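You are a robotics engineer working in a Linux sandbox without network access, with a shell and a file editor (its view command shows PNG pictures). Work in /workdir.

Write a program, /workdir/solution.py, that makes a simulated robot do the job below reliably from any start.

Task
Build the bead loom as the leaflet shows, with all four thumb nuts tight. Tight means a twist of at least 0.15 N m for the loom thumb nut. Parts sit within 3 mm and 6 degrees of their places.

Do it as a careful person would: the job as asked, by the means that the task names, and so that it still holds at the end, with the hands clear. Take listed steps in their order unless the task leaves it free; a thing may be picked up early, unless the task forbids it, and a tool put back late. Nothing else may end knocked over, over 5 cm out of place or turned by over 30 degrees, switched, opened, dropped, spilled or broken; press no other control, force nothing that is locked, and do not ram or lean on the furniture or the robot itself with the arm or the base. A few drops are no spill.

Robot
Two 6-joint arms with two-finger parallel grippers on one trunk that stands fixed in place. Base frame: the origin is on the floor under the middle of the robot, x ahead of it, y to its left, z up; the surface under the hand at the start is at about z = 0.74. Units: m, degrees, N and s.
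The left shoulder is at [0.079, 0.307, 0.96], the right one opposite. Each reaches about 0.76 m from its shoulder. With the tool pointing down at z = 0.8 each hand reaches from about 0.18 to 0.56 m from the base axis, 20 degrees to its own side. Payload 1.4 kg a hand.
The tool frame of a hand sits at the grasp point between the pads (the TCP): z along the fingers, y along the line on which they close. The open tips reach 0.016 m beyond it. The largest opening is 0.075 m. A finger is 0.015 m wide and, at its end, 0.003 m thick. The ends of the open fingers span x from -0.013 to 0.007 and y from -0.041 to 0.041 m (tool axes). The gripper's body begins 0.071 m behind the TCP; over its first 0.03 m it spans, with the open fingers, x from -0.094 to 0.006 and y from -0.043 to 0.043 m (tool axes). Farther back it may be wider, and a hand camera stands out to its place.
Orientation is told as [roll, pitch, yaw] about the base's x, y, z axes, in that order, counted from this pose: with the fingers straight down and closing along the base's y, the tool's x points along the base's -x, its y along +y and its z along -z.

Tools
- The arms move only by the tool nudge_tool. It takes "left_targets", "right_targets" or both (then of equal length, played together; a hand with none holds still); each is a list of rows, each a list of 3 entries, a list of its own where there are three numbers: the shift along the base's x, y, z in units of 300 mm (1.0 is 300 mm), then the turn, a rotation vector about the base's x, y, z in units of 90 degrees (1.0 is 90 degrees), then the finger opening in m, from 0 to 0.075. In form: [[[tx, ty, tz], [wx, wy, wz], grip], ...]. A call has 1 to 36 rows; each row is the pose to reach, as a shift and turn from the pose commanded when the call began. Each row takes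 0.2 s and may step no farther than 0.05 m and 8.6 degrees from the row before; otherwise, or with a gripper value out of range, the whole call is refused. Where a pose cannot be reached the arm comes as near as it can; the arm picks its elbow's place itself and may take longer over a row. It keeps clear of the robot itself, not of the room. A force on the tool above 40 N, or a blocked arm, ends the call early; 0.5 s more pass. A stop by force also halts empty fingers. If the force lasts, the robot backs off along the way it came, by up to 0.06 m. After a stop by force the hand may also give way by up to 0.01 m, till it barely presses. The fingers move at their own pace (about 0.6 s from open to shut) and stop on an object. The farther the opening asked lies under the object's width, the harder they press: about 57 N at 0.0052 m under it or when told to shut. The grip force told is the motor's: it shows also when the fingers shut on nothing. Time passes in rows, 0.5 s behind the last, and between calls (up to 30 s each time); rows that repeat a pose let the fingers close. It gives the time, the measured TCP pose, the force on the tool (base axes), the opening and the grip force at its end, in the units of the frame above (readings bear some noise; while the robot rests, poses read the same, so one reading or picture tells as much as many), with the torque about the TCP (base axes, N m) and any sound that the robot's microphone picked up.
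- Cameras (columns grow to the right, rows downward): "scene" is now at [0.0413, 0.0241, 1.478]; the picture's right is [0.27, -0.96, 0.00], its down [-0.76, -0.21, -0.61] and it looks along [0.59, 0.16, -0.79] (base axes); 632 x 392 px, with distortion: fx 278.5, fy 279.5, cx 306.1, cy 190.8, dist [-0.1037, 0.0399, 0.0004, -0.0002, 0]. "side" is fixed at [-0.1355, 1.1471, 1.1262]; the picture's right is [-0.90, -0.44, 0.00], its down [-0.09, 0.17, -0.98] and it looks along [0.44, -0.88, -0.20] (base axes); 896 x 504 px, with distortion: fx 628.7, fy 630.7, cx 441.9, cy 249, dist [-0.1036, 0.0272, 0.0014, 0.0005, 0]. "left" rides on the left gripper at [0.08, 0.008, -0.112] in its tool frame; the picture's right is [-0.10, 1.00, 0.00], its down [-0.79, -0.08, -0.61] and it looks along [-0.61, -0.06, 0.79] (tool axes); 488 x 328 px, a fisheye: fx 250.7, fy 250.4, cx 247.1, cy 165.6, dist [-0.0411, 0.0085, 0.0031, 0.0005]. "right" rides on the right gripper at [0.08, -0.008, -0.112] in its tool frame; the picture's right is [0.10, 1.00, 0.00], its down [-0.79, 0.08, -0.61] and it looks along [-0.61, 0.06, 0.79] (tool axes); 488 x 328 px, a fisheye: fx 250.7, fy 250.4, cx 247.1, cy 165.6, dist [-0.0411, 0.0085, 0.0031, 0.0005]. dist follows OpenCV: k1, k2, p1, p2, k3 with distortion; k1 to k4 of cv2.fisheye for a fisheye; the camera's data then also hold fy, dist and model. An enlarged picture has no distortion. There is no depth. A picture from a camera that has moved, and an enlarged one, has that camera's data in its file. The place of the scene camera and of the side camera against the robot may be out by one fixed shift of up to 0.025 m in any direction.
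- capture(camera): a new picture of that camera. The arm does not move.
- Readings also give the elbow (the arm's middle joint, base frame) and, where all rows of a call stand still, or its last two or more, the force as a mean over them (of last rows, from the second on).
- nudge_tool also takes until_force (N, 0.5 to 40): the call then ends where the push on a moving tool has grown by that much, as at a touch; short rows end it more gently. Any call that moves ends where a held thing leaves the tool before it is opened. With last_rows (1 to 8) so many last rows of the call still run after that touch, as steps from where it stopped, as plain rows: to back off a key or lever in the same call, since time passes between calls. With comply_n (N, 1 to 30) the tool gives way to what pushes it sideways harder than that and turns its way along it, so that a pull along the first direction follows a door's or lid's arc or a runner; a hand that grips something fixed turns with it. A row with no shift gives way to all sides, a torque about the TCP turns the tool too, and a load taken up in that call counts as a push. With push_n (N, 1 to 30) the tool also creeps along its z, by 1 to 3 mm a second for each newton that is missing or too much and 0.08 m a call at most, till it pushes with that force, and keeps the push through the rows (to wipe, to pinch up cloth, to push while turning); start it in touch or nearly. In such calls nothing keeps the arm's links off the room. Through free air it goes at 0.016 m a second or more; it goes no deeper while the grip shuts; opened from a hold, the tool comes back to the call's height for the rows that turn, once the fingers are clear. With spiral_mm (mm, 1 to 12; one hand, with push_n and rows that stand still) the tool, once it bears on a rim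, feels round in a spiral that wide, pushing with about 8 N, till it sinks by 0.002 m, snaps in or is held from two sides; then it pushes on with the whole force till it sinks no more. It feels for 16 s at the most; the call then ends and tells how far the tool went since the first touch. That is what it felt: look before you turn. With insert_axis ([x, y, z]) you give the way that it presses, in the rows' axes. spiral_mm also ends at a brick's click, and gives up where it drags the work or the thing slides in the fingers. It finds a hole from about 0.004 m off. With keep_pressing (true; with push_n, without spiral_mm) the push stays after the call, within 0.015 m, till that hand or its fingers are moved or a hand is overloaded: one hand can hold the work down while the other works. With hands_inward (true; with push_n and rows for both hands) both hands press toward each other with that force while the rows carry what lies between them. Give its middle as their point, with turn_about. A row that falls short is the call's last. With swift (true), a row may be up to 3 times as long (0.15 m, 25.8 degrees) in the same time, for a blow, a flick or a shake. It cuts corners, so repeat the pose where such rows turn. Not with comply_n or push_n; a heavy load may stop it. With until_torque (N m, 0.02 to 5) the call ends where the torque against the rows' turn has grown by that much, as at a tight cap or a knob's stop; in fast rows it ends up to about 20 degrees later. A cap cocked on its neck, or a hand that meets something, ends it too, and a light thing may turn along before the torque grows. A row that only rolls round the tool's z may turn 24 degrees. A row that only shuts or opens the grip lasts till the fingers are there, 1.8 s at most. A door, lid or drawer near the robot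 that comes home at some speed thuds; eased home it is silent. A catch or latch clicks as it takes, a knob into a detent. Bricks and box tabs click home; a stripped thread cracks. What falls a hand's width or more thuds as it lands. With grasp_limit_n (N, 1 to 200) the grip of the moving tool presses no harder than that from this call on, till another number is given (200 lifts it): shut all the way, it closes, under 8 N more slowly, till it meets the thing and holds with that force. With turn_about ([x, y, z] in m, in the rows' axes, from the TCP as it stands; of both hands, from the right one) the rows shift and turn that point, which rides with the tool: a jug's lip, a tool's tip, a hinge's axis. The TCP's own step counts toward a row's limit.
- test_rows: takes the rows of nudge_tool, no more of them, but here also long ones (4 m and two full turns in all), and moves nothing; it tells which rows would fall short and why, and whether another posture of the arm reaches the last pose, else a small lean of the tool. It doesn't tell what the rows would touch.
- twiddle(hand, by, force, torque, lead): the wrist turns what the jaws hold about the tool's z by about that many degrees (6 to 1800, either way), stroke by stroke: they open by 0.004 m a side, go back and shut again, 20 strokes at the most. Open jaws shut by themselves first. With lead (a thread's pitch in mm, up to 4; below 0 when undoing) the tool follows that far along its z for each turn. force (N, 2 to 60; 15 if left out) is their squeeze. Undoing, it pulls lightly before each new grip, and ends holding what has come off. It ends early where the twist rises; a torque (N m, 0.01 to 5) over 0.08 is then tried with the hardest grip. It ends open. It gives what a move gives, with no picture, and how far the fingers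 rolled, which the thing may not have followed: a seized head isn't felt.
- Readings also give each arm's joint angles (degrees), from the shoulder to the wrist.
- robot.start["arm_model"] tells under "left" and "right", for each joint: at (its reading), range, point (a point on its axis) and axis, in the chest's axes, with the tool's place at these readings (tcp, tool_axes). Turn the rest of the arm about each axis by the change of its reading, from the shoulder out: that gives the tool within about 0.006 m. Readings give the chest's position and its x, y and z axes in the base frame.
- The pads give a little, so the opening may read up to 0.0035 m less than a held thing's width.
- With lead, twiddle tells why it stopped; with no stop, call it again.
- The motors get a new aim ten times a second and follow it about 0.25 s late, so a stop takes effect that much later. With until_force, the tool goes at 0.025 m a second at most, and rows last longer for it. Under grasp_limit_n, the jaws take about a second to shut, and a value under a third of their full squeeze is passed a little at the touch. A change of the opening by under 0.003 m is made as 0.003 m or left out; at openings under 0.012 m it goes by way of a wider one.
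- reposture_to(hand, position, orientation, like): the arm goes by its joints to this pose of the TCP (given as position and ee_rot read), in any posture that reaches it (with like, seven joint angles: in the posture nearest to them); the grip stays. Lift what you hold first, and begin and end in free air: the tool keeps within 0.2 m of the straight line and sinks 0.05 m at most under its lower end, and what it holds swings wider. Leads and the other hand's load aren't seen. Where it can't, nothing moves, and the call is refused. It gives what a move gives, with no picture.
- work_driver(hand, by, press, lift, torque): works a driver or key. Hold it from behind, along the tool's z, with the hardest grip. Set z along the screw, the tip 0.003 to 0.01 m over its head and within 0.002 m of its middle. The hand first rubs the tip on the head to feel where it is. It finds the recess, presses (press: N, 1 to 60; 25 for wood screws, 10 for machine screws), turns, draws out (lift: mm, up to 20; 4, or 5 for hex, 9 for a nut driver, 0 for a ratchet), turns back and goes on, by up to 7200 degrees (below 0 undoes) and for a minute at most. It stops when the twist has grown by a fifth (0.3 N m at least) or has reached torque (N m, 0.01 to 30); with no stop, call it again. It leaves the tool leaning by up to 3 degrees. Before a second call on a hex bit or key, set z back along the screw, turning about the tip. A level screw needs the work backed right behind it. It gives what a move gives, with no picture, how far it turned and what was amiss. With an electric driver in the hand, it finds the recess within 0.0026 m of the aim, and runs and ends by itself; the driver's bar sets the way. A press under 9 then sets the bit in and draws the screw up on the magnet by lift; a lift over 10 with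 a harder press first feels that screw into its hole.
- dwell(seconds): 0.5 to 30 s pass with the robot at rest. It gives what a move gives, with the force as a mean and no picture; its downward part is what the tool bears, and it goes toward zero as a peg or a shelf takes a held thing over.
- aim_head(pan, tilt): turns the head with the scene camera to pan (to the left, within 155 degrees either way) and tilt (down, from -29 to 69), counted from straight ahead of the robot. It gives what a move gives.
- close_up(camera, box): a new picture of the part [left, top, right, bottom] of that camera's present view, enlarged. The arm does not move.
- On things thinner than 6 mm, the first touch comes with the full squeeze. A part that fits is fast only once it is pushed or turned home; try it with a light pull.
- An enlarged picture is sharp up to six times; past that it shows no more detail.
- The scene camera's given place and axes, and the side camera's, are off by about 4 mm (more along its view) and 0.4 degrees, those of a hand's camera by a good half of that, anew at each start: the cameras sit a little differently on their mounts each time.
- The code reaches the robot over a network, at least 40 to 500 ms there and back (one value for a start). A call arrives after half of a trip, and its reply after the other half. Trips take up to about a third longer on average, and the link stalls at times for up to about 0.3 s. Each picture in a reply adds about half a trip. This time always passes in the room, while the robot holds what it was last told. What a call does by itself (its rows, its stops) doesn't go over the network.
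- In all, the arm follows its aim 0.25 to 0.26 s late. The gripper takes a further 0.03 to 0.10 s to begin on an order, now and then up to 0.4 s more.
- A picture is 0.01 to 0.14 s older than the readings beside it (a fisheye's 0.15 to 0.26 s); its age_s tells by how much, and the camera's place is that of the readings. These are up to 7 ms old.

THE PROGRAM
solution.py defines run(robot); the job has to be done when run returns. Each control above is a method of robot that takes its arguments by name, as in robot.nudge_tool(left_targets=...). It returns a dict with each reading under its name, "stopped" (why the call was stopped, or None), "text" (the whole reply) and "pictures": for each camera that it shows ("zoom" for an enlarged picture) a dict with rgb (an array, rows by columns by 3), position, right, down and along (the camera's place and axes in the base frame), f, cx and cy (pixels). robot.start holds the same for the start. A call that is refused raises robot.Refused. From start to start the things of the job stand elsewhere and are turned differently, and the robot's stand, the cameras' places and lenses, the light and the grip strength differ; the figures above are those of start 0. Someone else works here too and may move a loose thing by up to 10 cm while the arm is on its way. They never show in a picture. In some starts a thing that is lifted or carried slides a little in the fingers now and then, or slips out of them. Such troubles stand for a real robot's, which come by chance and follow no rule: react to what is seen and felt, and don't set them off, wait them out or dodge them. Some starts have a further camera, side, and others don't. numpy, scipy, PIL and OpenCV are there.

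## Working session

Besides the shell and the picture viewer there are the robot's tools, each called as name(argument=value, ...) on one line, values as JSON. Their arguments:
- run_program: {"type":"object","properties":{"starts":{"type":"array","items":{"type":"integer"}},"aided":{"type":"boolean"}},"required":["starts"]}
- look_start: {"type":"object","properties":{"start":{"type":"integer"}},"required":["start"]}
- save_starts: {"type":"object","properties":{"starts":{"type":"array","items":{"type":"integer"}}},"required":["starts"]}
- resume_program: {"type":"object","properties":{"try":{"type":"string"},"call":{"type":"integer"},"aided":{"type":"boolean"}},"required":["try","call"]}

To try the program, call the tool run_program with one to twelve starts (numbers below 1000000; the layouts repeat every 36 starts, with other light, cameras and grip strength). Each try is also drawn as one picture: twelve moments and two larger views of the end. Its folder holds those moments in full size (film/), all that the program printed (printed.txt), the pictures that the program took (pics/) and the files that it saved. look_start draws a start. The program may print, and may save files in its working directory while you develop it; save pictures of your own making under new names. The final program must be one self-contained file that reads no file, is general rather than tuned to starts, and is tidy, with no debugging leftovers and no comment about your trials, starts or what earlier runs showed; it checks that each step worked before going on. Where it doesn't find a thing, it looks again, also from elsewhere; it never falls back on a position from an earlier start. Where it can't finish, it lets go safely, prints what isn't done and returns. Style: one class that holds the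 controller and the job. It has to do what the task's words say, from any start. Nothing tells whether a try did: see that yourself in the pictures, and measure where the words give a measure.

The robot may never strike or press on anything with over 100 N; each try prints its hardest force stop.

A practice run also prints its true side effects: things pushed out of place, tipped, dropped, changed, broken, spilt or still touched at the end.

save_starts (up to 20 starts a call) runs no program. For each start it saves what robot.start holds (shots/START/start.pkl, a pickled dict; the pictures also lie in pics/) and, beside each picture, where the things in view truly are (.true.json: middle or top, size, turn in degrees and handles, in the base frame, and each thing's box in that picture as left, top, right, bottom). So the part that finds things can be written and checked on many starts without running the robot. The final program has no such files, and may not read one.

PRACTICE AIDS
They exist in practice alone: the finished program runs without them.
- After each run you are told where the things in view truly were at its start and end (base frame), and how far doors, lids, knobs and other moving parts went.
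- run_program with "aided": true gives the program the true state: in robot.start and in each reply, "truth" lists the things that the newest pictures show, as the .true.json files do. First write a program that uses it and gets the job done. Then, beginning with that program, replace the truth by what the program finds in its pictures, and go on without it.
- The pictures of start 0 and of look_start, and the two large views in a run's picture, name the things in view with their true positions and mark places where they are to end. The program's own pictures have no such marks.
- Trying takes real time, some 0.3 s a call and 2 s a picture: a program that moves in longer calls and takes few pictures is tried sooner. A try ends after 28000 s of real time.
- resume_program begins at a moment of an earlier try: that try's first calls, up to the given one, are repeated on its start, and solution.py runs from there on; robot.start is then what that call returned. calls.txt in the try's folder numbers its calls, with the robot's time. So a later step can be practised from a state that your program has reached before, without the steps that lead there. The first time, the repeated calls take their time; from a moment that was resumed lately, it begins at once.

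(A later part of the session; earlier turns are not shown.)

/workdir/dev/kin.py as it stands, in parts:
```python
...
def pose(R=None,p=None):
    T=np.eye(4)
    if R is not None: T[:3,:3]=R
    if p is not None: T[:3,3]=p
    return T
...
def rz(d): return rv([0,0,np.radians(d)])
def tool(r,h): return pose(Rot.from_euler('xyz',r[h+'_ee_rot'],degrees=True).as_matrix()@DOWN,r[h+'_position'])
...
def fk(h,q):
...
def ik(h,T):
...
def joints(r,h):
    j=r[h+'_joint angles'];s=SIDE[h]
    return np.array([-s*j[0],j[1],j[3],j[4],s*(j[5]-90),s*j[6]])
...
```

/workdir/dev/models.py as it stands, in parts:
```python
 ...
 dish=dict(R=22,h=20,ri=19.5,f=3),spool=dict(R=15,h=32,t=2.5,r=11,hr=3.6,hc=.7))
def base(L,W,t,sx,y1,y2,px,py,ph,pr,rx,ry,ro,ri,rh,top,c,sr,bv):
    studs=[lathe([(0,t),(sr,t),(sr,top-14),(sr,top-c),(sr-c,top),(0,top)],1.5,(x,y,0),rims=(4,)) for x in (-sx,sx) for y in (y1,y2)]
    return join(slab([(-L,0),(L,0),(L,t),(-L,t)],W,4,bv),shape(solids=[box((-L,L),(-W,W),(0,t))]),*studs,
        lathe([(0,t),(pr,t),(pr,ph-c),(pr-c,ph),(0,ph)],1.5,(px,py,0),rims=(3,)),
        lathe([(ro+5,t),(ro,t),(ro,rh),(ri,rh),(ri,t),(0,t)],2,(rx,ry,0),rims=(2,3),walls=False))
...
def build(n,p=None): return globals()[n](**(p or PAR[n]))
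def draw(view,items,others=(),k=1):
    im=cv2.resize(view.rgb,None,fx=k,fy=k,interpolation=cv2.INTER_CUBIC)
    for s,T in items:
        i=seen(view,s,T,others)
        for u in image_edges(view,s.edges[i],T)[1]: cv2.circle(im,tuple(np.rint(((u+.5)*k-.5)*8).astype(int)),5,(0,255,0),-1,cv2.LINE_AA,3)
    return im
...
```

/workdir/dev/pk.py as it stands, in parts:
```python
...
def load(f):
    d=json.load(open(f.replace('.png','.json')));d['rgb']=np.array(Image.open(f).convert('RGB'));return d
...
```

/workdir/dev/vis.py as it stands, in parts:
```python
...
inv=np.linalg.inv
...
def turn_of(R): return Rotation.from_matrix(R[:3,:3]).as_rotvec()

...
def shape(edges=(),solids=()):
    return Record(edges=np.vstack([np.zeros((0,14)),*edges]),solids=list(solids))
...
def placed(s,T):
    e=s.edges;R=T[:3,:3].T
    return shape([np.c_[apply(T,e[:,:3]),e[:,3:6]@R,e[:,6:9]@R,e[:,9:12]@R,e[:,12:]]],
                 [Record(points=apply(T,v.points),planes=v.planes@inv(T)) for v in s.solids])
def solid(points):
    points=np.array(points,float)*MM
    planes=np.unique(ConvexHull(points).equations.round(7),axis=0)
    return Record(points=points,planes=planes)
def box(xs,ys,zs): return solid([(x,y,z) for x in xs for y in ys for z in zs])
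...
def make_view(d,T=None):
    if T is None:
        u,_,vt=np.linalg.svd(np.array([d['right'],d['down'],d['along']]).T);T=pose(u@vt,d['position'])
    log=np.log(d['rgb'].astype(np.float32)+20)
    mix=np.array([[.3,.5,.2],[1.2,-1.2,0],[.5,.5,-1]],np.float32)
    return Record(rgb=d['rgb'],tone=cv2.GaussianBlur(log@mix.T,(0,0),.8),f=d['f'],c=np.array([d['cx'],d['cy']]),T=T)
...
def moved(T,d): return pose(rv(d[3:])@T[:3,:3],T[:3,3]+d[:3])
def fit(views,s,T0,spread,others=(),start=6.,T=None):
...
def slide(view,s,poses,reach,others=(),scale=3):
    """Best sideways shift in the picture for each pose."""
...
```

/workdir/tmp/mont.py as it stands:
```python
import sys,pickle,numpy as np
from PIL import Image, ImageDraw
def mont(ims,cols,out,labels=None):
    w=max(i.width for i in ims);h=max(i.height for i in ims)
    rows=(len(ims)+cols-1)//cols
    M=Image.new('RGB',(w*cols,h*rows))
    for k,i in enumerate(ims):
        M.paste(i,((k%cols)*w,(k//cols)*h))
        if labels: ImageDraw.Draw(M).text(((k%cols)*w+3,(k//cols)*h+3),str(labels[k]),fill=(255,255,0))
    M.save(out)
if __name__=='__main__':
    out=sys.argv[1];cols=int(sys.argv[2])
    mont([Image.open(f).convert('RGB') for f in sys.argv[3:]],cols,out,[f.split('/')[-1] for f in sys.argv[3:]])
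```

run_program(starts=[0,1,7,9,13,16], aided=true)

```text
start 0: the program ran to its end; ended at 119 s after 88 calls; force stops 0; side effects: none; picture: runs/006_start0/film.png
truly, at the start (base frame, m): loom base middle [0.513, -0.018, 0.788], turned -90.0 degrees; side rail middle [0.463, 0.194, 0.772], turned 0.0 degrees; warp roller middle [0.528, 0.252, 0.764], turned -90.0 degrees; spring comb middle [0.301, 0.24, 0.76], turned -178.0 degrees; side rail middle [0.476, -0.229, 0.772], turned -175.0 degrees; warp roller middle [0.627, -0.315, 0.761], turned -50.0 degrees; spring comb middle [0.377, -0.288, 0.77], turned -90.0 degrees; bearing block middle [0.541, 0.413, 0.746], turned 92.0 degrees; bearing block middle [0.587, 0.343, 0.756], turned -162.0 degrees; bearing block middle [0.47, -0.364, 0.756], turned -90.0 degrees; bearing block middle [0.526, -0.364, 0.756], turned -90.0 degrees; thread spool middle [0.365, -0.146, 0.766], turned -11.0 degrees; seed bead dish middle [0.288, 0.098, 0.75], turned -58.0 degrees; loom thumb nut middle [0.345, 0.352, 0.757], turned -59.0 degrees; loom thumb nut middle [0.358, 0.262, 0.757], turned 79.0 degrees; loom thumb nut middle [0.353, -0.358, 0.757], turned 0.0 degrees
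truly, at the end (base frame, m): loom base middle [0.513, -0.018, 0.788], turned -90.0 degrees; side rail middle [0.463, 0.194, 0.772], turned 0.0 degrees; warp roller middle [0.528, 0.252, 0.764], turned -90.0 degrees; spring comb middle [0.301, 0.24, 0.76], turned -178.0 degrees; side rail middle [0.476, -0.229, 0.772], turned -175.0 degrees; warp roller middle [0.627, -0.315, 0.761], turned -50.0 degrees; spring comb middle [0.377, -0.288, 0.77], turned -90.0 degrees; bearing block middle [0.541, 0.413, 0.746], turned 92.0 degrees; bearing block middle [0.587, 0.343, 0.756], turned -162.0 degrees; bearing block middle [0.47, -0.364, 0.756], turned -90.0 degrees; bearing block middle [0.526, -0.364, 0.756], turned -90.0 degrees; thread spool middle [0.365, -0.146, 0.766], turned -11.0 degrees; seed bead dish middle [0.288, 0.098, 0.75], turned -58.0 degrees; loom thumb nut middle [0.345, 0.352, 0.757], turned -59.0 degrees; loom thumb nut middle [0.358, 0.262, 0.757], turned 79.0 degrees; loom thumb nut middle [0.353, -0.358, 0.757], turned 0.0 degrees

start 1: the program ran to its end; ended at 86 s after 88 calls; force stops 0; side effects: none; picture: runs/006_start1/film.png
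truly, at the start (base frame, m): loom base middle [0.513, -0.018, 0.788], turned -90.0 degrees; side rail middle [0.463, 0.194, 0.772], turned 0.0 degrees; warp roller middle [0.563, 0.247, 0.763], turned 82.0 degrees; spring comb middle [0.377, 0.252, 0.77], turned -90.0 degrees; side rail middle [0.463, -0.23, 0.772], turned 0.0 degrees; warp roller middle [0.586, -0.282, 0.763], turned -87.0 degrees; spring comb middle [0.377, -0.288, 0.77], turned -90.0 degrees; bearing block middle [0.435, 0.38, 0.753], turned -143.0 degrees; bearing block middle [0.556, 0.363, 0.756], turned 30.0 degrees; bearing block middle [0.483, -0.332, 0.756], turned -81.0 degrees; bearing block middle [0.595, -0.373, 0.756], turned -103.0 degrees; thread spool middle [0.358, -0.173, 0.766], turned -90.0 degrees; seed bead dish middle [0.361, 0.102, 0.76], turned -90.0 degrees; loom thumb nut middle [0.287, 0.389, 0.747], turned 6.0 degrees; loom thumb nut middle [0.289, 0.266, 0.747], turned 161.0 degrees; loom thumb nut middle [0.353, -0.358, 0.757], turned 0.0 degrees
truly, at the end (base frame, m): loom base middle [0.513, -0.018, 0.788], turned -90.0 degrees; side rail middle [0.463, 0.194, 0.772], turned 0.0 degrees; warp roller middle [0.563, 0.247, 0.763], turned 82.0 degrees; spring comb middle [0.377, 0.252, 0.77], turned -90.0 degrees; side rail middle [0.463, -0.23, 0.772], turned 0.0 degrees; warp roller middle [0.586, -0.282, 0.763], turned -87.0 degrees; spring comb middle [0.377, -0.288, 0.77], turned -90.0 degrees; bearing block middle [0.435, 0.38, 0.753], turned -143.0 degrees; bearing block middle [0.556, 0.363, 0.756], turned 30.0 degrees; bearing block middle [0.483, -0.332, 0.756], turned -81.0 degrees; bearing block middle [0.595, -0.373, 0.756], turned -103.0 degrees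; thread spool middle [0.358, -0.173, 0.766], turned -90.0 degrees; seed bead dish middle [0.361, 0.102, 0.76], turned -90.0 degrees; loom thumb nut middle [0.287, 0.389, 0.747], turned 6.0 degrees; loom thumb nut middle [0.289, 0.266, 0.747], turned 161.0 degrees; loom thumb nut middle [0.353, -0.358, 0.757], turned 0.0 degrees

start 7: the program ran to its end; ended at 93 s after 88 calls; force stops 0; side effects: none; picture: runs/006_start7/film.png
truly, at the start (base frame, m): loom base middle [0.563, -0.018, 0.788], turned -90.0 degrees; side rail middle [0.513, 0.194, 0.772], turned 0.0 degrees; warp roller middle [0.578, 0.252, 0.764], turned -90.0 degrees; spring comb middle [0.345, 0.283, 0.761], turned -14.0 degrees; side rail middle [0.513, -0.23, 0.772], turned 0.0 degrees; warp roller middle [0.578, -0.288, 0.764], turned -90.0 degrees; spring comb middle [0.427, -0.288, 0.77], turned -90.0 degrees; bearing block middle [0.594, 0.409, 0.746], turned 69.0 degrees; bearing block middle [0.653, 0.368, 0.756], turned 45.0 degrees; bearing block middle [0.51, -0.382, 0.756], turned 89.0 degrees; bearing block middle [0.645, -0.355, 0.756], turned -167.0 degrees; thread spool middle [0.432, -0.126, 0.766], turned 149.0 degrees; seed bead dish middle [0.43, 0.087, 0.76], turned 83.0 degrees; loom thumb nut middle [0.399, 0.386, 0.747], turned 77.0 degrees; loom thumb nut middle [0.434, 0.308, 0.757], turned -151.0 degrees; loom thumb nut middle [0.403, -0.358, 0.757], turned 0.0 degrees
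truly, at the end (base frame, m): loom base middle [0.563, -0.018, 0.788], turned -90.0 degrees; side rail middle [0.513, 0.194, 0.772], turned 0.0 degrees; warp roller middle [0.578, 0.252, 0.764], turned -90.0 degrees; spring comb middle [0.345, 0.283, 0.761], turned -14.0 degrees; side rail middle [0.513, -0.23, 0.772], turned 0.0 degrees; warp roller middle [0.578, -0.288, 0.764], turned -90.0 degrees; spring comb middle [0.427, -0.288, 0.77], turned -90.0 degrees; bearing block middle [0.594, 0.409, 0.746], turned 69.0 degrees; bearing block middle [0.653, 0.368, 0.756], turned 45.0 degrees; bearing block middle [0.51, -0.382, 0.756], turned 89.0 degrees; bearing block middle [0.645, -0.355, 0.756], turned -167.0 degrees; thread spool middle [0.432, -0.126, 0.766], turned 149.0 degrees; seed bead dish middle [0.43, 0.087, 0.76], turned 83.0 degrees; loom thumb nut middle [0.399, 0.386, 0.747], turned 77.0 degrees; loom thumb nut middle [0.434, 0.308, 0.757], turned -151.0 degrees; loom thumb nut middle [0.403, -0.358, 0.757], turned 0.0 degrees

start 9: the program ran to its end; ended at 85 s after 88 calls; force stops 0; side effects: none; picture: runs/006_start9/film.png
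truly, at the start (base frame, m): loom base middle [0.563, 0.032, 0.788], turned -90.0 degrees; side rail middle [0.513, 0.244, 0.772], turned 0.0 degrees; warp roller middle [0.578, 0.302, 0.764], turned -90.0 degrees; spring comb middle [0.336, 0.269, 0.76], turned 166.0 degrees; side rail middle [0.513, -0.18, 0.772], turned 0.0 degrees; warp roller middle [0.641, -0.237, 0.763], turned 96.0 degrees; spring comb middle [0.427, -0.238, 0.77], turned -90.0 degrees; bearing block middle [0.516, 0.458, 0.746], turned -42.0 degrees; bearing block middle [0.599, 0.433, 0.75], turned 1.0 degrees; bearing block middle [0.557, -0.304, 0.756], turned 95.0 degrees; bearing block middle [0.61, -0.327, 0.756], turned -67.0 degrees; thread spool middle [0.408, -0.123, 0.766], turned -90.0 degrees; seed bead dish middle [0.357, 0.162, 0.758], turned -27.0 degrees; loom thumb nut middle [0.418, 0.19, 0.757], turned 169.0 degrees; loom thumb nut middle [0.451, 0.433, 0.747], turned 97.0 degrees; loom thumb nut middle [0.403, -0.308, 0.757], turned 0.0 degrees
truly, at the end (base frame, m): loom base middle [0.563, 0.032, 0.788], turned -90.0 degrees; side rail middle [0.513, 0.244, 0.772], turned 0.0 degrees; warp roller middle [0.578, 0.302, 0.764], turned -90.0 degrees; spring comb middle [0.336, 0.269, 0.76], turned 166.0 degrees; side rail middle [0.513, -0.18, 0.772], turned 0.0 degrees; warp roller middle [0.641, -0.237, 0.763], turned 96.0 degrees; spring comb middle [0.427, -0.238, 0.77], turned -90.0 degrees; bearing block middle [0.516, 0.458, 0.746], turned -42.0 degrees; bearing block middle [0.599, 0.433, 0.75], turned 1.0 degrees; bearing block middle [0.557, -0.304, 0.756], turned 95.0 degrees; bearing block middle [0.61, -0.327, 0.756], turned -67.0 degrees; thread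 spool middle [0.408, -0.123, 0.766], turned -90.0 degrees; seed bead dish middle [0.357, 0.162, 0.758], turned -27.0 degrees; loom thumb nut middle [0.418, 0.19, 0.757], turned 169.0 degrees; loom thumb nut middle [0.451, 0.433, 0.747], turned 97.0 degrees; loom thumb nut middle [0.403, -0.308, 0.757], turned 0.0 degrees

start 13: the program ran to its end; ended at 111 s after 88 calls; force stops 0; side effects: none; picture: runs/006_start13/film.png
truly, at the start (base frame, m): loom base middle [0.513, 0.032, 0.788], turned -90.0 degrees; side rail middle [0.463, 0.244, 0.772], turned 0.0 degrees; warp roller middle [0.632, 0.309, 0.761], turned -26.0 degrees; spring comb middle [0.319, 0.403, 0.77], turned 21.0 degrees; side rail middle [0.463, -0.18, 0.772], turned 0.0 degrees; warp roller middle [0.528, -0.238, 0.764], turned -90.0 degrees; spring comb middle [0.377, -0.238, 0.77], turned -90.0 degrees; bearing block middle [0.579, 0.44, 0.752], turned 64.0 degrees; bearing block middle [0.502, 0.288, 0.756], turned -146.0 degrees; bearing block middle [0.47, -0.314, 0.756], turned -90.0 degrees; bearing block middle [0.615, -0.29, 0.755], turned -3.0 degrees; thread spool middle [0.358, -0.123, 0.766], turned -90.0 degrees; seed bead dish middle [0.303, 0.183, 0.757], turned -174.0 degrees; loom thumb nut middle [0.387, 0.444, 0.747], turned -39.0 degrees; loom thumb nut middle [0.394, 0.137, 0.757], turned -91.0 degrees; loom thumb nut middle [0.353, -0.308, 0.757], turned 0.0 degrees
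truly, at the end (base frame, m): loom base middle [0.513, 0.032, 0.788], turned -90.0 degrees; side rail middle [0.463, 0.244, 0.772], turned 0.0 degrees; warp roller middle [0.632, 0.309, 0.761], turned -26.0 degrees; spring comb middle [0.319, 0.403, 0.77], turned 21.0 degrees; side rail middle [0.463, -0.18, 0.772], turned 0.0 degrees; warp roller middle [0.528, -0.238, 0.764], turned -90.0 degrees; spring comb middle [0.377, -0.238, 0.77], turned -90.0 degrees; bearing block middle [0.579, 0.44, 0.752], turned 64.0 degrees; bearing block middle [0.502, 0.288, 0.756], turned -146.0 degrees; bearing block middle [0.47, -0.314, 0.756], turned -90.0 degrees; bearing block middle [0.615, -0.29, 0.755], turned -3.0 degrees; thread spool middle [0.358, -0.123, 0.766], turned -90.0 degrees; seed bead dish middle [0.303, 0.183, 0.757], turned -174.0 degrees; loom thumb nut middle [0.387, 0.444, 0.747], turned -39.0 degrees; loom thumb nut middle [0.394, 0.137, 0.757], turned -91.0 degrees; loom thumb nut middle [0.353, -0.308, 0.757], turned 0.0 degrees

start 16: the program ran to its end; ended at 86 s after 88 calls; force stops 0; side effects: none; picture: runs/006_start16/film.png
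truly, at the start (base frame, m): loom base middle [0.513, -0.018, 0.788], turned -90.0 degrees; side rail middle [0.463, 0.194, 0.772], turned 0.0 degrees; warp roller middle [0.528, 0.252, 0.764], turned -90.0 degrees; spring comb middle [0.36, 0.402, 0.76], turned -75.0 degrees; side rail middle [0.463, -0.23, 0.772], turned 0.0 degrees; warp roller middle [0.612, -0.302, 0.763], turned 88.0 degrees; spring comb middle [0.377, -0.288, 0.77], turned -90.0 degrees; bearing block middle [0.628, 0.33, 0.752], turned -151.0 degrees; bearing block middle [0.535, 0.307, 0.756], turned 81.0 degrees; bearing block middle [0.501, -0.291, 0.756], turned 51.0 degrees; bearing block middle [0.632, -0.374, 0.749], turned 99.0 degrees; thread spool middle [0.363, -0.141, 0.766], turned -53.0 degrees; seed bead dish middle [0.306, 0.13, 0.758], turned 164.0 degrees; loom thumb nut middle [0.365, 0.156, 0.757], turned -8.0 degrees; loom thumb nut middle [0.288, 0.196, 0.747], turned 0.0 degrees; loom thumb nut middle [0.353, -0.358, 0.757], turned 0.0 degrees
truly, at the end (base frame, m): loom base middle [0.513, -0.018, 0.788], turned -90.0 degrees; side rail middle [0.463, 0.194, 0.772], turned 0.0 degrees; warp roller middle [0.528, 0.252, 0.764], turned -90.0 degrees; spring comb middle [0.36, 0.402, 0.76], turned -75.0 degrees; side rail middle [0.463, -0.23, 0.772], turned 0.0 degrees; warp roller middle [0.612, -0.302, 0.763], turned 88.0 degrees; spring comb middle [0.377, -0.288, 0.77], turned -90.0 degrees; bearing block middle [0.628, 0.33, 0.752], turned -151.0 degrees; bearing block middle [0.535, 0.307, 0.756], turned 81.0 degrees; bearing block middle [0.501, -0.291, 0.756], turned 51.0 degrees; bearing block middle [0.632, -0.374, 0.749], turned 99.0 degrees; thread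 spool middle [0.363, -0.141, 0.766], turned -53.0 degrees; seed bead dish middle [0.306, 0.13, 0.758], turned 164.0 degrees; loom thumb nut middle [0.365, 0.156, 0.757], turned -8.0 degrees; loom thumb nut middle [0.288, 0.196, 0.747], turned 0.0 degrees; loom thumb nut middle [0.353, -0.358, 0.757], turned 0.0 degrees
```

```bash
cd /workdir; python3 - <<'EOF'
s=open('dev/models.py').read()
i=s.index('PAR=');j=s.index('def base')
s=s[:i]+'''PAR=dict(base=dict(L=150,W=92,t=16,sx=94,y1=74,y2=-10,px=-40,py=-58,ph=50,pr=3,rx=36,ry=-59,ro=26.5,ri=23.5,rh=22,top=76,c=1.,sr=2.5,bv=1.2),
 rail=dict(L=140,w=9,h=36,a=117.6,b=106.4,ah=18,c=58.6,d=45.4,ch=20,bv=.4,hx=94,hr=2.9,hc=.6,px=130,pr=2.4,ph=45,pc=1),
 block=dict(L=27,w=9,h=12,x1=18,x2=-18,r1=2.9,r2=2.9,c=.6,bv=.4),
 nut=dict(h=14,rt=9.2,ro=10.2,c=.8,hr=2.5,hc=.6,cr=6.3,ch=5),
 roller=dict(R=13,L=31.5,c=1,r=5,k0=53.5,k1=65.5,kr=14.6,kc=2),
 comb=dict(L=54,w=6,h=34,t=32,th=8,sl=30,sr=3.7,bv=.4),
 dish=dict(R=22,h=20,ri=19,f=3),spool=dict(R=15,h=32,t=2.5,r=11.5,hr=3.5,hc=.9))
'''+s[j:]
open('dev/models.py','w').write(s)
EOF
cat > tmp/k1.py <<'EOF'
import sys,pickle;sys.path[:0]=['dev','tmp']
from models import *
from kin import *
from mont import *
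np.set_printoptions(precision=2,suppress=True,linewidth=200)
out={}
hand=[box((-100,10),(-45,45),(-130,-60))]+[solid([(x,s*y,z) for x,z,ys in ((-10,17,(36,42)),(8,17,(36,42)),(8,-62,(36,68)),(-95,-62,(36,68))) for y in ys]) for s in (-1,1)]
for st in sys.argv[1:]:
    pics=pickle.load(open(f'runs/006_start{st}/pics.pkl','rb'))
    tr=pics[0][3]
    if st=='0': print([t for p in pics for t in (p[3] or []) if 'board' in t['name']][:1],[ (p[1]['f'],p[1]['rgb'].shape) for p in pics[:12]])
    bt=[t for t in tr if t['name']=='loom base'][0];Tb=pose(rz(bt['yaw']),bt['centre'][:2]+[.75])
    s=build('base');ims=[];E={'left':np.eye(4),'right':np.eye(4)}
    for tag,d,r,_ in pics:
        if not tag.startswith('kin'): continue
        h=tag[4:];v=make_view(d);Tt=tool(r,h);oth=placed(shape(solids=hand),Tt).solids
        T0=Tb;best=None
        c=slide(v,s,[moved(T0,np.r_[0,0,0,np.radians([a,b,g])]) for a in (-3,0,3) for b in (-3,0,3) for g in (-4,-2,0,2,4)],30,oth,scale=2)
        f=max((fit([v],s,T,[.02]*3+[.08]*3,oth,start=5) for _,T in c[:3]),key=lambda r:r.score)
        C=Tb@inv(f.T)@v.T;Tr=C@inv(v.T)@Tt
        out.setdefault((st,h),[]).append((joints(r,h),Tt,Tr,inv(Tt)@v.T,f.score,f.H,f.T,Tb))
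        if st=='0': print(h,joints(r,h).round(0),round(f.score,2),(Tr[:3,3]-Tt[:3,3])*1000,np.degrees(turn_of(Tr@inv(Tt))))
        ims.append(Image.fromarray(draw(v,[(s,f.T)],oth)))
    if st=='0': mont(ims[::4],4,'tmp/a.png')
pickle.dump(out,open('tmp/kin.pkl','wb'))
EOF
time python3 tmp/k1.py 0 1 7 9 13 16
```

```text
[] [(278.5, (392, 632, 3)), (1006.9, (389, 632, 3)), (1031.4, (389, 632, 3)), (1018.6, (389, 632, 3)), (1205.5, (389, 632, 3)), (1258.7, (389, 632, 3)), (1224.6, (389, 632, 3)), (640.1, (488, 488, 3)), (640.1, (488, 488, 3)), (640.1, (488, 488, 3)), (266.3, (488, 488, 3)), (266.3, (488, 488, 3))]
left [-30.  20.  92.  40.   2. -62.] 0.78 [ 4.4  -5.34  5.41] [ 4.41 -0.75 -2.31]
left [-36.  48.  50.  78.   0. -61.] 0.78 [ 9.52 -7.3   4.9 ] [ 3.89  0.03 -3.6 ]
left [-40.  12. 112.  42.   2. -56.] 0.78 [ 7.12 -3.48  0.1 ] [ 3.49 -2.07 -3.19]
left [-30.  26.  87.  41.   2. -46.] 0.78 [ 5.43 -5.83  6.27] [ 4.52 -0.37 -2.64]
left [-38.  11. 102.  33.   3. -41.] 0.77 [ 3.59 -2.2  -1.83] [ 3.72 -2.63 -2.05]
left [-36.  45.  52.  54.   2. -40.] 0.78 [ 3.67 -6.22  1.49] [ 4.33 -1.48 -2.55]
left [-36.  56.  39.  56.   2. -35.] 0.75 [ 4.21 -5.66  0.43] [ 4.34 -1.53 -2.49]
left [-40.  47.  50.  60.  -0.   9.] 0.8 [ 6.12 -0.29 -2.62] [ 4.04 -2.65 -2.48]
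left [-31.  14.  93.  54.  -0.  10.] 0.8 [ 2.93  0.05 -2.57] [ 3.87 -2.63 -2.9 ]
left [-23.  24.  86.  58.  -0.  23.] 0.79 [ 2.43  1.31 -3.75] [ 3.45 -2.39 -3.21]
left [-30.  17. 100.  50.  -1.  73.] 0.76 [7.26 4.45 1.62] [ 4.09 -0.58 -3.07]
left [-34.  30.  77.  46.  -3.  84.] 0.81 [ 2.77  3.98 -6.07] [ 4.39 -2.09 -2.02]
left [-32.  22. 105.  33.  -2.  94.] 0.81 [ 0.66  3.37 -5.4 ] [ 4.26 -2.1  -2.73]
left [-25.  13. 109.  38.  -2. 103.] 0.81 [-0.83  2.13 -4.96] [ 4.39 -1.52 -2.66]
left [-33.  40.  65.  55.  -2. 106.] 0.86 [ 2.62  3.34 -4.72] [ 4.29 -1.36 -2.71]
left [-44.  28.  74.  69.  -1. 110.] 0.83 [ 1.26  3.57 -6.81] [ 3.83 -2.72 -3.38]
right [ 24.  21.  84.  72.   1. -88.] 0.85 [ 2.61 -4.2  -6.35] [-0.78  0.84 -0.58]
right [ 32.  16.  92.  64.   1. -84.] 0.83 [ 4.21 -7.01 -5.65] [-0.29  1.06 -0.67]
right [ 28.  22.  89.  46.   2. -75.] 0.81 [ 3.88 -5.34 -6.88] [-0.06  1.28 -0.15]
right [ 31.  26.  77.  72.   1. -72.] 0.83 [ 5.39 -6.84 -4.9 ] [-0.19  1.21 -0.61]
right [ 26.  29.  75.  46.   2. -57.] 0.81 [ 6.54 -3.27 -6.07] [-0.23  1.82 -0.07]
right [ 17.  22.  93.  43.   2. -40.] 0.82 [10.91 -1.9   0.56] [ 0.07  3.62 -0.15]
right [ 20.  13. 102.  46.   2. -35.] 0.79 [ 8.89 -3.29  0.85] [-0.15  2.56 -0.53]
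right [ 42.  22.  98.  32.   1. -15.] 0.81 [ 5.13 -3.84 -6.79] [-0.49  0.89 -0.32]
right [40. 42. 50. 75.  0. -9.] 0.84 [12.19 -2.47  1.27] [-0.45  3.21 -0.11]
right [33. 14. 90. 57.  0. -8.] 0.8 [10.92 -0.91  3.96] [-0.38  2.89 -0.21]
right [30. 38. 56. 72. -1. 36.] 0.83 [11.18  2.86  1.71] [-0.65  3.99 -0.33]
right [49. 34. 75. 63. -1. 50.] 0.81 [ 3.21 -2.45 -6.43] [-0.55  1.33 -0.62]
right [ 44.   7. 109.  49.  -2.  58.] 0.79 [ 0.12 -0.27 -2.95] [-0.66  1.5  -0.48]
right [35. 33. 70. 57. -2. 73.] 0.86 [ 2.92  1.77 -5.22] [-0.57  2.   -0.27]
right [ 42.  18. 109.  26.  -3.  78.] 0.84 [ 3.01 -1.87 -6.51] [-0.56  1.83 -0.39]
right [ 36.  -6. 124.  43.  -3.  94.] 0.77 [ 1.03 -0.47 -6.05] [-0.18  1.49 -0.16]
real	2m0.664s
user	2m0.296s
sys	0m0.440s
```

View /workdir/tmp/a.png

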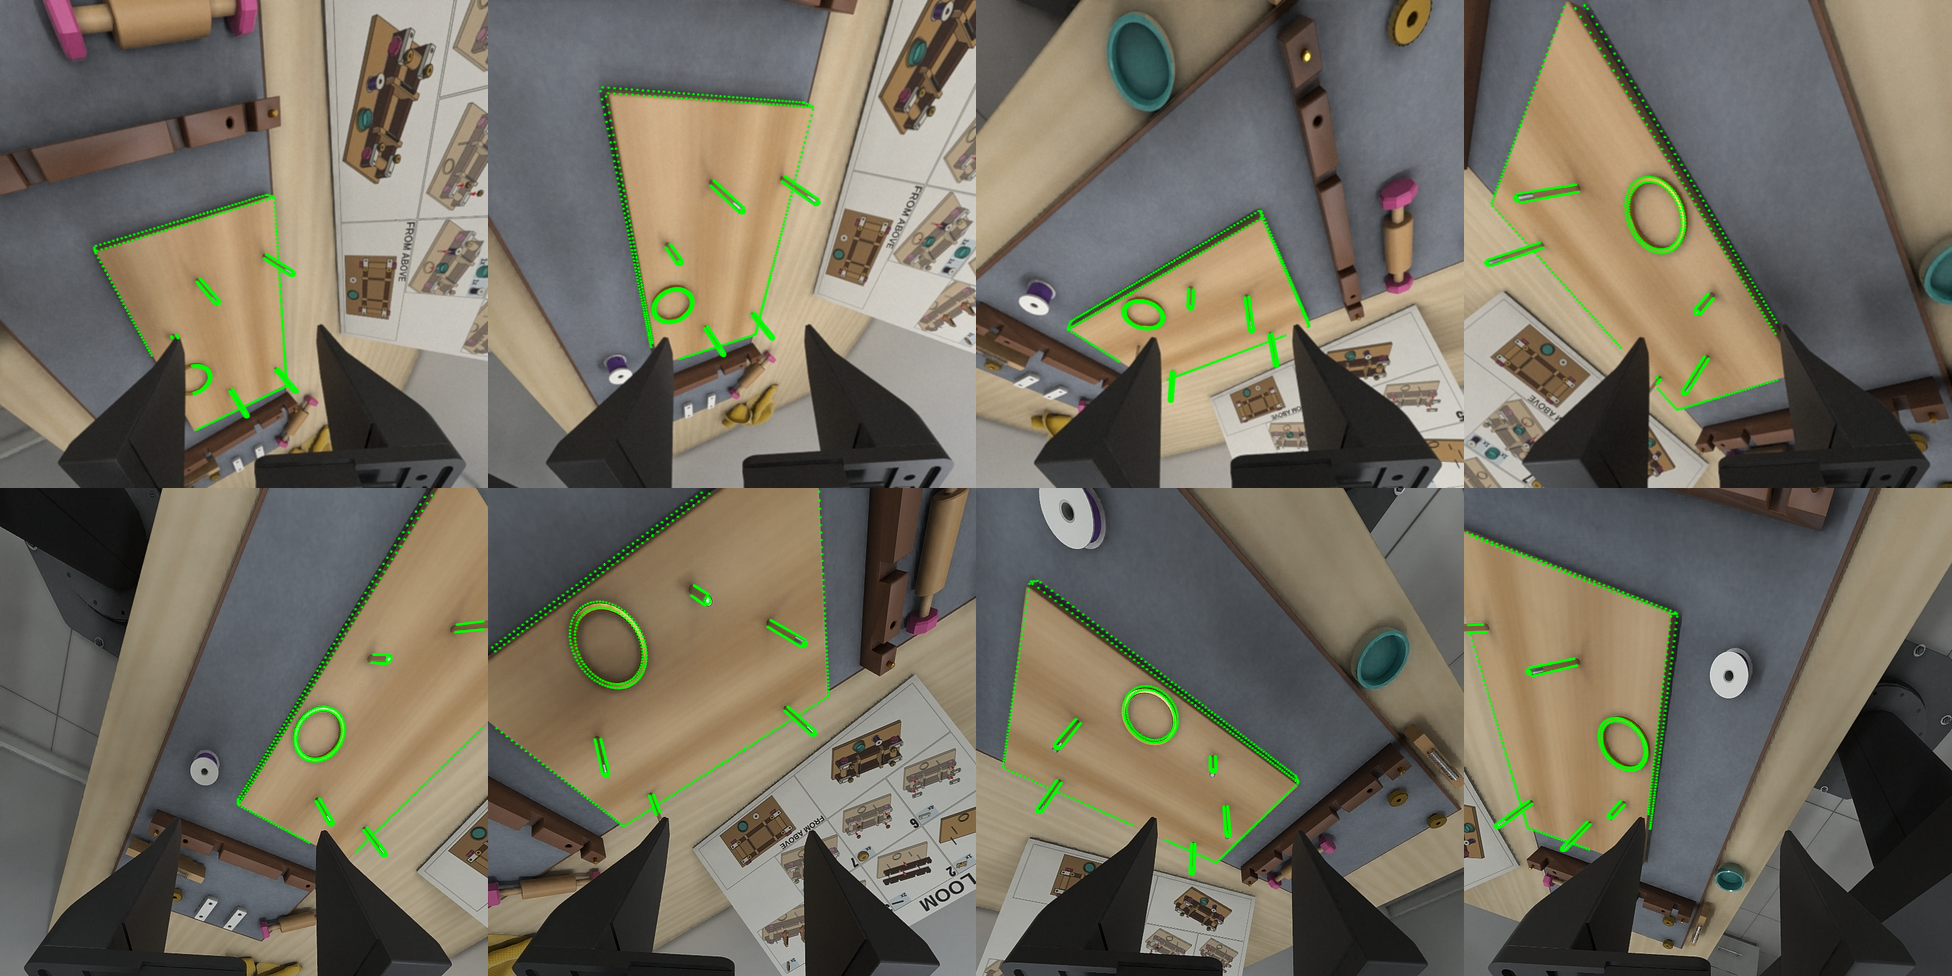

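```bash
cd /workdir; cat > tmp/k2.py <<'EOF'
import sys,pickle;sys.path[:0]=['dev','tmp']
from vis import *
from kin import *
from scipy.optimize import least_squares
np.set_printoptions(precision=2,suppress=True,linewidth=200)
D=pickle.load(open('tmp/kin.pkl','rb'))
def diff(A,B): return np.r_[(A[:3,3]-B[:3,3])*1000,np.degrees(turn_of(A@inv(B)))]
def jac(h,q): return np.array([diff(fk(h,q+np.eye(6)[i]*.01),fk(h,q))/.01 for i in range(6)]).T
for (st,h),obs in D.items():
    obs=[o for o in obs if o[4]>.6]
    Q=[ik(h,o[1]) for o in obs]
    def model(x,q,o,k):
        dq=x[:6].copy()
        return moved(fk(h,q+dq),np.r_[x[12:15]/1000,0,0,0])@moved(np.eye(4),np.r_[x[6:9]/1000,np.radians(x[9:12])])
    def res(x): return np.r_[np.concatenate([diff(o[2],model(x,q,o,k))/[1,1,1,.2,.2,.2] for k,(q,o) in enumerate(zip(Q,obs))]),x/([5]*6+[3]*3+[.3]*3+[10]*3)]
    x=least_squares(res,np.zeros(15),loss='soft_l1').x
    R=np.array([diff(o[2],model(x,q,o,k)) for k,(q,o) in enumerate(zip(Q,obs))])
    print(st,h,len(obs),'dq',x[:6],'mount',x[6:12],'shift',x[12:],'rms',R.std(0))
    if st=='0':
        for k,(q,r) in enumerate(zip(Q,R)): print('   ',q.round(0),'move',np.sign(q-Q[k-1]).astype(int),'res',r,'dq',np.linalg.solve(jac(h,q),r))
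EOF
python3 tmp/k2.py
```

```text
0 left 16 dq [-1.09 -0.39  0.71  0.69  3.59 -3.05] mount [-3.43  0.84 -4.82  0.31 -0.28  0.  ] shift [ 7.42 -6.97 -4.92] rms [1.97 0.95 2.67 0.26 0.7  0.17]
    [-30.  20.  92.  40.   2. -62.] move [ 1 -1  1 -1  1 -1] res [ 1.1  -0.15  3.77  0.07  0.18  0.07] dq [ 0.06  0.26 -1.29  1.22 -0.02  0.02]
    [-35.  48.  50.  78.   0. -61.] move [-1  1 -1  1 -1  1] res [ 2.84 -0.28  2.06  0.43  0.97  0.36] dq [ 0.25  2.67 -5.23  3.6  -0.2   0.12]
    [-40.  12. 111.  42.   2. -56.] move [-1 -1  1 -1  1  1] res [ 0.67  0.01 -1.84 -0.28 -0.55  0.05] dq [ 0.01 -0.23  0.85 -1.21  0.14  0.  ]
    [-30.  26.  87.  41.   2. -46.] move [ 1  1 -1 -1  1  1] res [ 1.22 -1.41  4.48  0.29  0.67 -0.15] dq [-0.04  0.82 -2.47  2.37 -0.12 -0.07]
    [-38.  11. 102.  33.   3. -41.] move [-1 -1  1 -1  1  1] res [-0.77  0.32 -2.76 -0.46 -0.92 -0.2 ] dq [-0.08 -0.86  2.13 -2.29  0.09 -0.21]
    [-36.  45.  52.  54.   2. -40.] move [ 1  1 -1  1 -1  1] res [-0.54 -1.01 -0.55  0.2   0.05 -0.26] dq [-0.15  0.2  -0.25  0.21  0.06 -0.16]
    [-36.  56.  39.  56.   2. -35.] move [-1  1 -1  1 -1  1] res [-0.2  -0.21 -1.67  0.24  0.06 -0.19] dq [-0.07  0.19 -0.02  0.01  0.08 -0.19]
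    [-40.  47.  50.  59.  -0.   9.] move [-1 -1  1  1 -1  1] res [-0.43  0.96 -2.32  0.28 -0.49  0.11] dq [-0.13 -0.75  1.88 -1.33  0.58  0.01]
    [-31.  14.  93.  54.  -0.  10.] move [ 1 -1  1 -1 -1  1] res [-3.91 -1.19 -1.57 -0.08 -1.14  0.03] dq [-0.73 -1.52  2.39 -1.89  0.73  0.56]
    [-23.  24.  86.  58.  -0.  23.] move [ 1  1 -1  1 -1  1] res [-3.15 -0.12 -2.51 -0.51 -1.42  0.13] dq [-0.24 -2.03  3.53 -3.01  0.17  0.34]
    [-30.  17. 100.  50.  -1.  73.] move [-1 -1  1 -1 -1  1] res [4.05 0.44 6.08 0.07 1.08 0.26] dq [ 0.59  1.16 -3.03  2.83 -0.55 -0.22]
    [-34.  30.  77.  46.  -3.  84.] move [-1  1 -1 -1 -1  1] res [0.6  1.9  0.72 0.08 0.14 0.01] dq [ 0.25 -0.   -0.23  0.4  -0.13 -0.21]
    [-31.  22. 105.  33.  -2.  94.] move [ 1 -1  1 -1  1  1] res [-0.51  0.12  0.85 -0.1  -0.18 -0.12] dq [-0.01 -0.28  0.27 -0.18 -0.03 -0.11]
    [-25.  13. 109.  38.  -2. 103.] move [ 1 -1  1  1 -1  1] res [-0.58 -0.5   1.83 -0.2  -0.1  -0.06] dq [-0.04 -0.29  0.02  0.09 -0.14  0.03]
    [-33.  40.  65.  55.  -2. 106.] move [-1  1 -1  1  1  1] res [ 2.32  2.18  1.28 -0.06  0.65 -0.05] dq [ 0.52  0.75 -1.66  1.43 -0.58 -0.4 ]
    [-44.  28.  74.  69.  -1. 110.] move [-1 -1  1  1  1  1] res [-1.42  0.1  -2.38  0.14 -0.26  0.18] dq [-0.26 -0.42  1.13 -0.81  0.35  0.39]
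0 right 16 dq [ 0.58 -0.11  2.01 -0.3   0.21 -1.06] mount [-4.2  -1.61  1.71 -0.18  0.03  0.01] shift [12.07 -2.63  5.87] rms [2.3  0.94 3.19 0.26 0.9  0.16]
    [ 24.  21.  84.  72.   1. -88.] move [-1  1 -1  1  1 -1] res [-1.59  1.74 -2.11 -0.46 -0.59 -0.09] dq [ 0.65 -0.52  1.09 -0.93 -0.71 -0.69]
    [ 32.  16.  92.  64.   1. -84.] move [ 1 -1  1 -1  1  1] res [-0.51  0.17 -1.01  0.16 -0.36 -0.22] dq [ 0.11 -0.46  0.85 -0.79 -0.1  -0.31]
    [ 28.  22.  89.  46.   2. -75.] move [-1  1 -1 -1  1  1] res [-0.97  0.08 -1.01  0.06 -0.33  0.16] dq [ 0.09 -0.39  0.85 -0.78 -0.07  0.1 ]
    [ 31.  26.  77.  72.   1. -72.] move [ 1  1 -1  1 -1  1] res [-0.38 -0.82 -0.96  0.25 -0.22 -0.14] dq [-0.12 -0.54  1.03 -0.81  0.1  -0.04]
    [ 26.  29.  75.  46.   2. -57.] move [-1  1 -1 -1  1  1] res [-0.22 -0.01 -0.41 -0.29  0.11  0.13] dq [ 0.07  0.19 -0.33  0.37 -0.15  0.16]
    [ 17.  22.  93.  43.   2. -40.] move [-1 -1  1 -1 -1  1] res [ 5.04  0.97  4.88 -0.16  1.94  0.14] dq [-0.26  2.54 -5.06  4.43  0.53  0.22]
    [ 20.  13. 102.  46.   2. -35.] move [ 1 -1  1  1 -1  1] res [ 2.87  0.21  4.85 -0.25  0.88 -0.2 ] dq [-0.15  1.14 -2.68  2.45  0.04 -0.07]
    [ 42.  22.  98.  33.   1. -15.] move [ 1  1 -1 -1 -1  1] res [-0.92  0.05 -3.   -0.04 -0.85 -0.13] dq [ 0.36 -0.45  1.49 -1.65 -0.76 -0.15]
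    [40. 42. 50. 75.  0. -9.] move [-1  1 -1  1 -1  1] res [ 3.62 -1.71  4.37  0.14  1.59  0.27] dq [-0.88  2.65 -5.56  4.04  1.36  0.86]
    [33. 14. 90. 57.  0. -8.] move [-1 -1  1 -1 -1  1] res [ 3.22  1.09  7.63 -0.07  1.17  0.12] dq [-0.41  1.66 -3.95  3.31  0.71  0.33]
    [29. 38. 56. 72. -1. 36.] move [-1  1 -1  1 -1  1] res [ 3.82  0.14  5.3  -0.29  2.23  0.06] dq [-0.54  4.2  -8.47  6.34  0.96  0.38]
    [49. 34. 75. 63. -1. 50.] move [ 1 -1  1 -1  1  1] res [-0.41 -1.5  -2.76  0.48 -0.14 -0.18] dq [-0.18 -0.72  1.76 -1.49  0.21 -0.04]
    [ 44.   7. 109.  49.  -2.  57.] move [-1 -1  1 -1 -1  1] res [-3.28  0.98  1.45  0.15 -0.12 -0.09] dq [ 0.53 -0.57  0.33  0.07 -0.13 -0.61]
    [35. 33. 70. 57. -2. 73.] move [-1  1 -1  1 -1  1] res [-0.78 -0.99  0.13 -0.05  0.25  0.08] dq [-0.09 -0.1   0.03  0.28  0.16  0.13]
    [ 41.  18. 109.  26.  -3.  78.] move [ 1 -1  1 -1 -1  1] res [ 2.04 -1.11 -1.06  0.07  0.1  -0.11] dq [-0.37  0.27 -0.14 -0.11  0.23  0.18]
    [ 36.  -6. 124.  43.  -3.  94.] move [-1 -1  1  1  1  1] res [-0.49  0.11  0.22  0.44 -0.19  0.22] dq [-0.11 -0.47  0.45 -0.4   0.33  0.23]
1 left 16 dq [-0.8  -0.4   0.68  1.33  2.72  0.52] mount [ 1.34  2.52 -2.36  0.6   0.27 -0.02] shift [11.08 -6.17 -3.22] rms [2.02 0.97 2.88 0.26 0.85 0.11]
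1 right 16 dq [ 0.14  0.12  0.34 -1.59  0.6  -0.96] mount [ 2.82 -1.22 -1.77 -0.26 -0.14  0.01] shift [-2.82 -3.06  3.41] rms [2.   1.05 2.65 0.26 0.69 0.16]
7 left 16 dq [-0.15  0.28  0.58  0.04  0.41  3.  ] mount [ 1.72  1.81 -9.54 -0.1  -0.22 -0.02] shift [ 6.5   0.54 -2.78] rms [2.03 1.01 3.5  0.3  0.84 0.15]
7 right 16 dq [-0.61  0.28  0.71 -1.46  1.54  0.96] mount [-0.26 -0.69  1.74 -0.58 -0.06  0.  ] shift [-2.72 -0.09  4.36] rms [2.71 1.69 3.48 0.36 0.92 0.19]
9 left 15 dq [ 0.05 -1.06  1.56  5.35  0.05 -0.93] mount [ 1.74  1.34  0.42  0.55 -0.05 -0.01] shift [24.16  0.51 -1.15] rms [5.53 3.12 5.03 0.62 1.94 0.34]
9 right 16 dq [ 0.03 -0.28  2.01 -3.39 -0.34 -0.52] mount [ 1.35 -0.32 -1.45 -0.79 -0.2   0.  ] shift [-3.13  3.96 10.1 ] rms [2.44 1.61 3.87 0.46 0.94 0.17]
13 left 16 dq [ 0.14  0.07  0.19  2.09 -0.87  2.41] mount [-0.93  0.15 -0.4   0.42 -0.01 -0.01] shift [10.09  3.11 -0.54] rms [1.51 1.11 2.3  0.29 0.68 0.18]
13 right 16 dq [ 0.85  0.28  1.29 -2.79 -2.6   0.44] mount [-0.54 -0.32 -0.91 -0.15 -0.4   0.  ] shift [-3.5  1.8  8.7] rms [1.75 1.77 2.53 0.39 0.47 0.16]
16 left 16 dq [ 0.19 -0.16 -0.   -0.18 -0.92  5.75] mount [ 2.07  4.61 -6.82  0.25 -0.16 -0.03] shift [-0.64  2.71 -6.8 ] rms [1.78 1.15 2.34 0.4  0.75 0.16]
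16 right 16 dq [ 0.62 -0.11  0.97  0.08 -1.7  -0.23] mount [-1.95  1.03  2.27 -0.22 -0.06 -0.01] shift [6.42 1.15 1.55] rms [1.86 0.88 1.76 0.23 0.66 0.16]
```

```bash
cd /workdir; cat > tmp/k3.py <<'EOF'
import sys,pickle;sys.path[:0]=['dev','tmp']
from models import *
from kin import *
from mont import *
D=pickle.load(open('tmp/kin.pkl','rb'))
pics=[p for p in pickle.load(open(f'runs/006_start0/pics.pkl','rb')) if p[0]=='kin right']
ims=[]
for k in (5,10):
    v=make_view(pics[k][1]);o=D['0','right'][k]
    ims.append(Image.fromarray(draw(v,[(build('base'),o[6])],k=2)[:800]))
mont(ims,2,'tmp/a.png')
EOF
python3 tmp/k3.py
```

```text
(no output)
```

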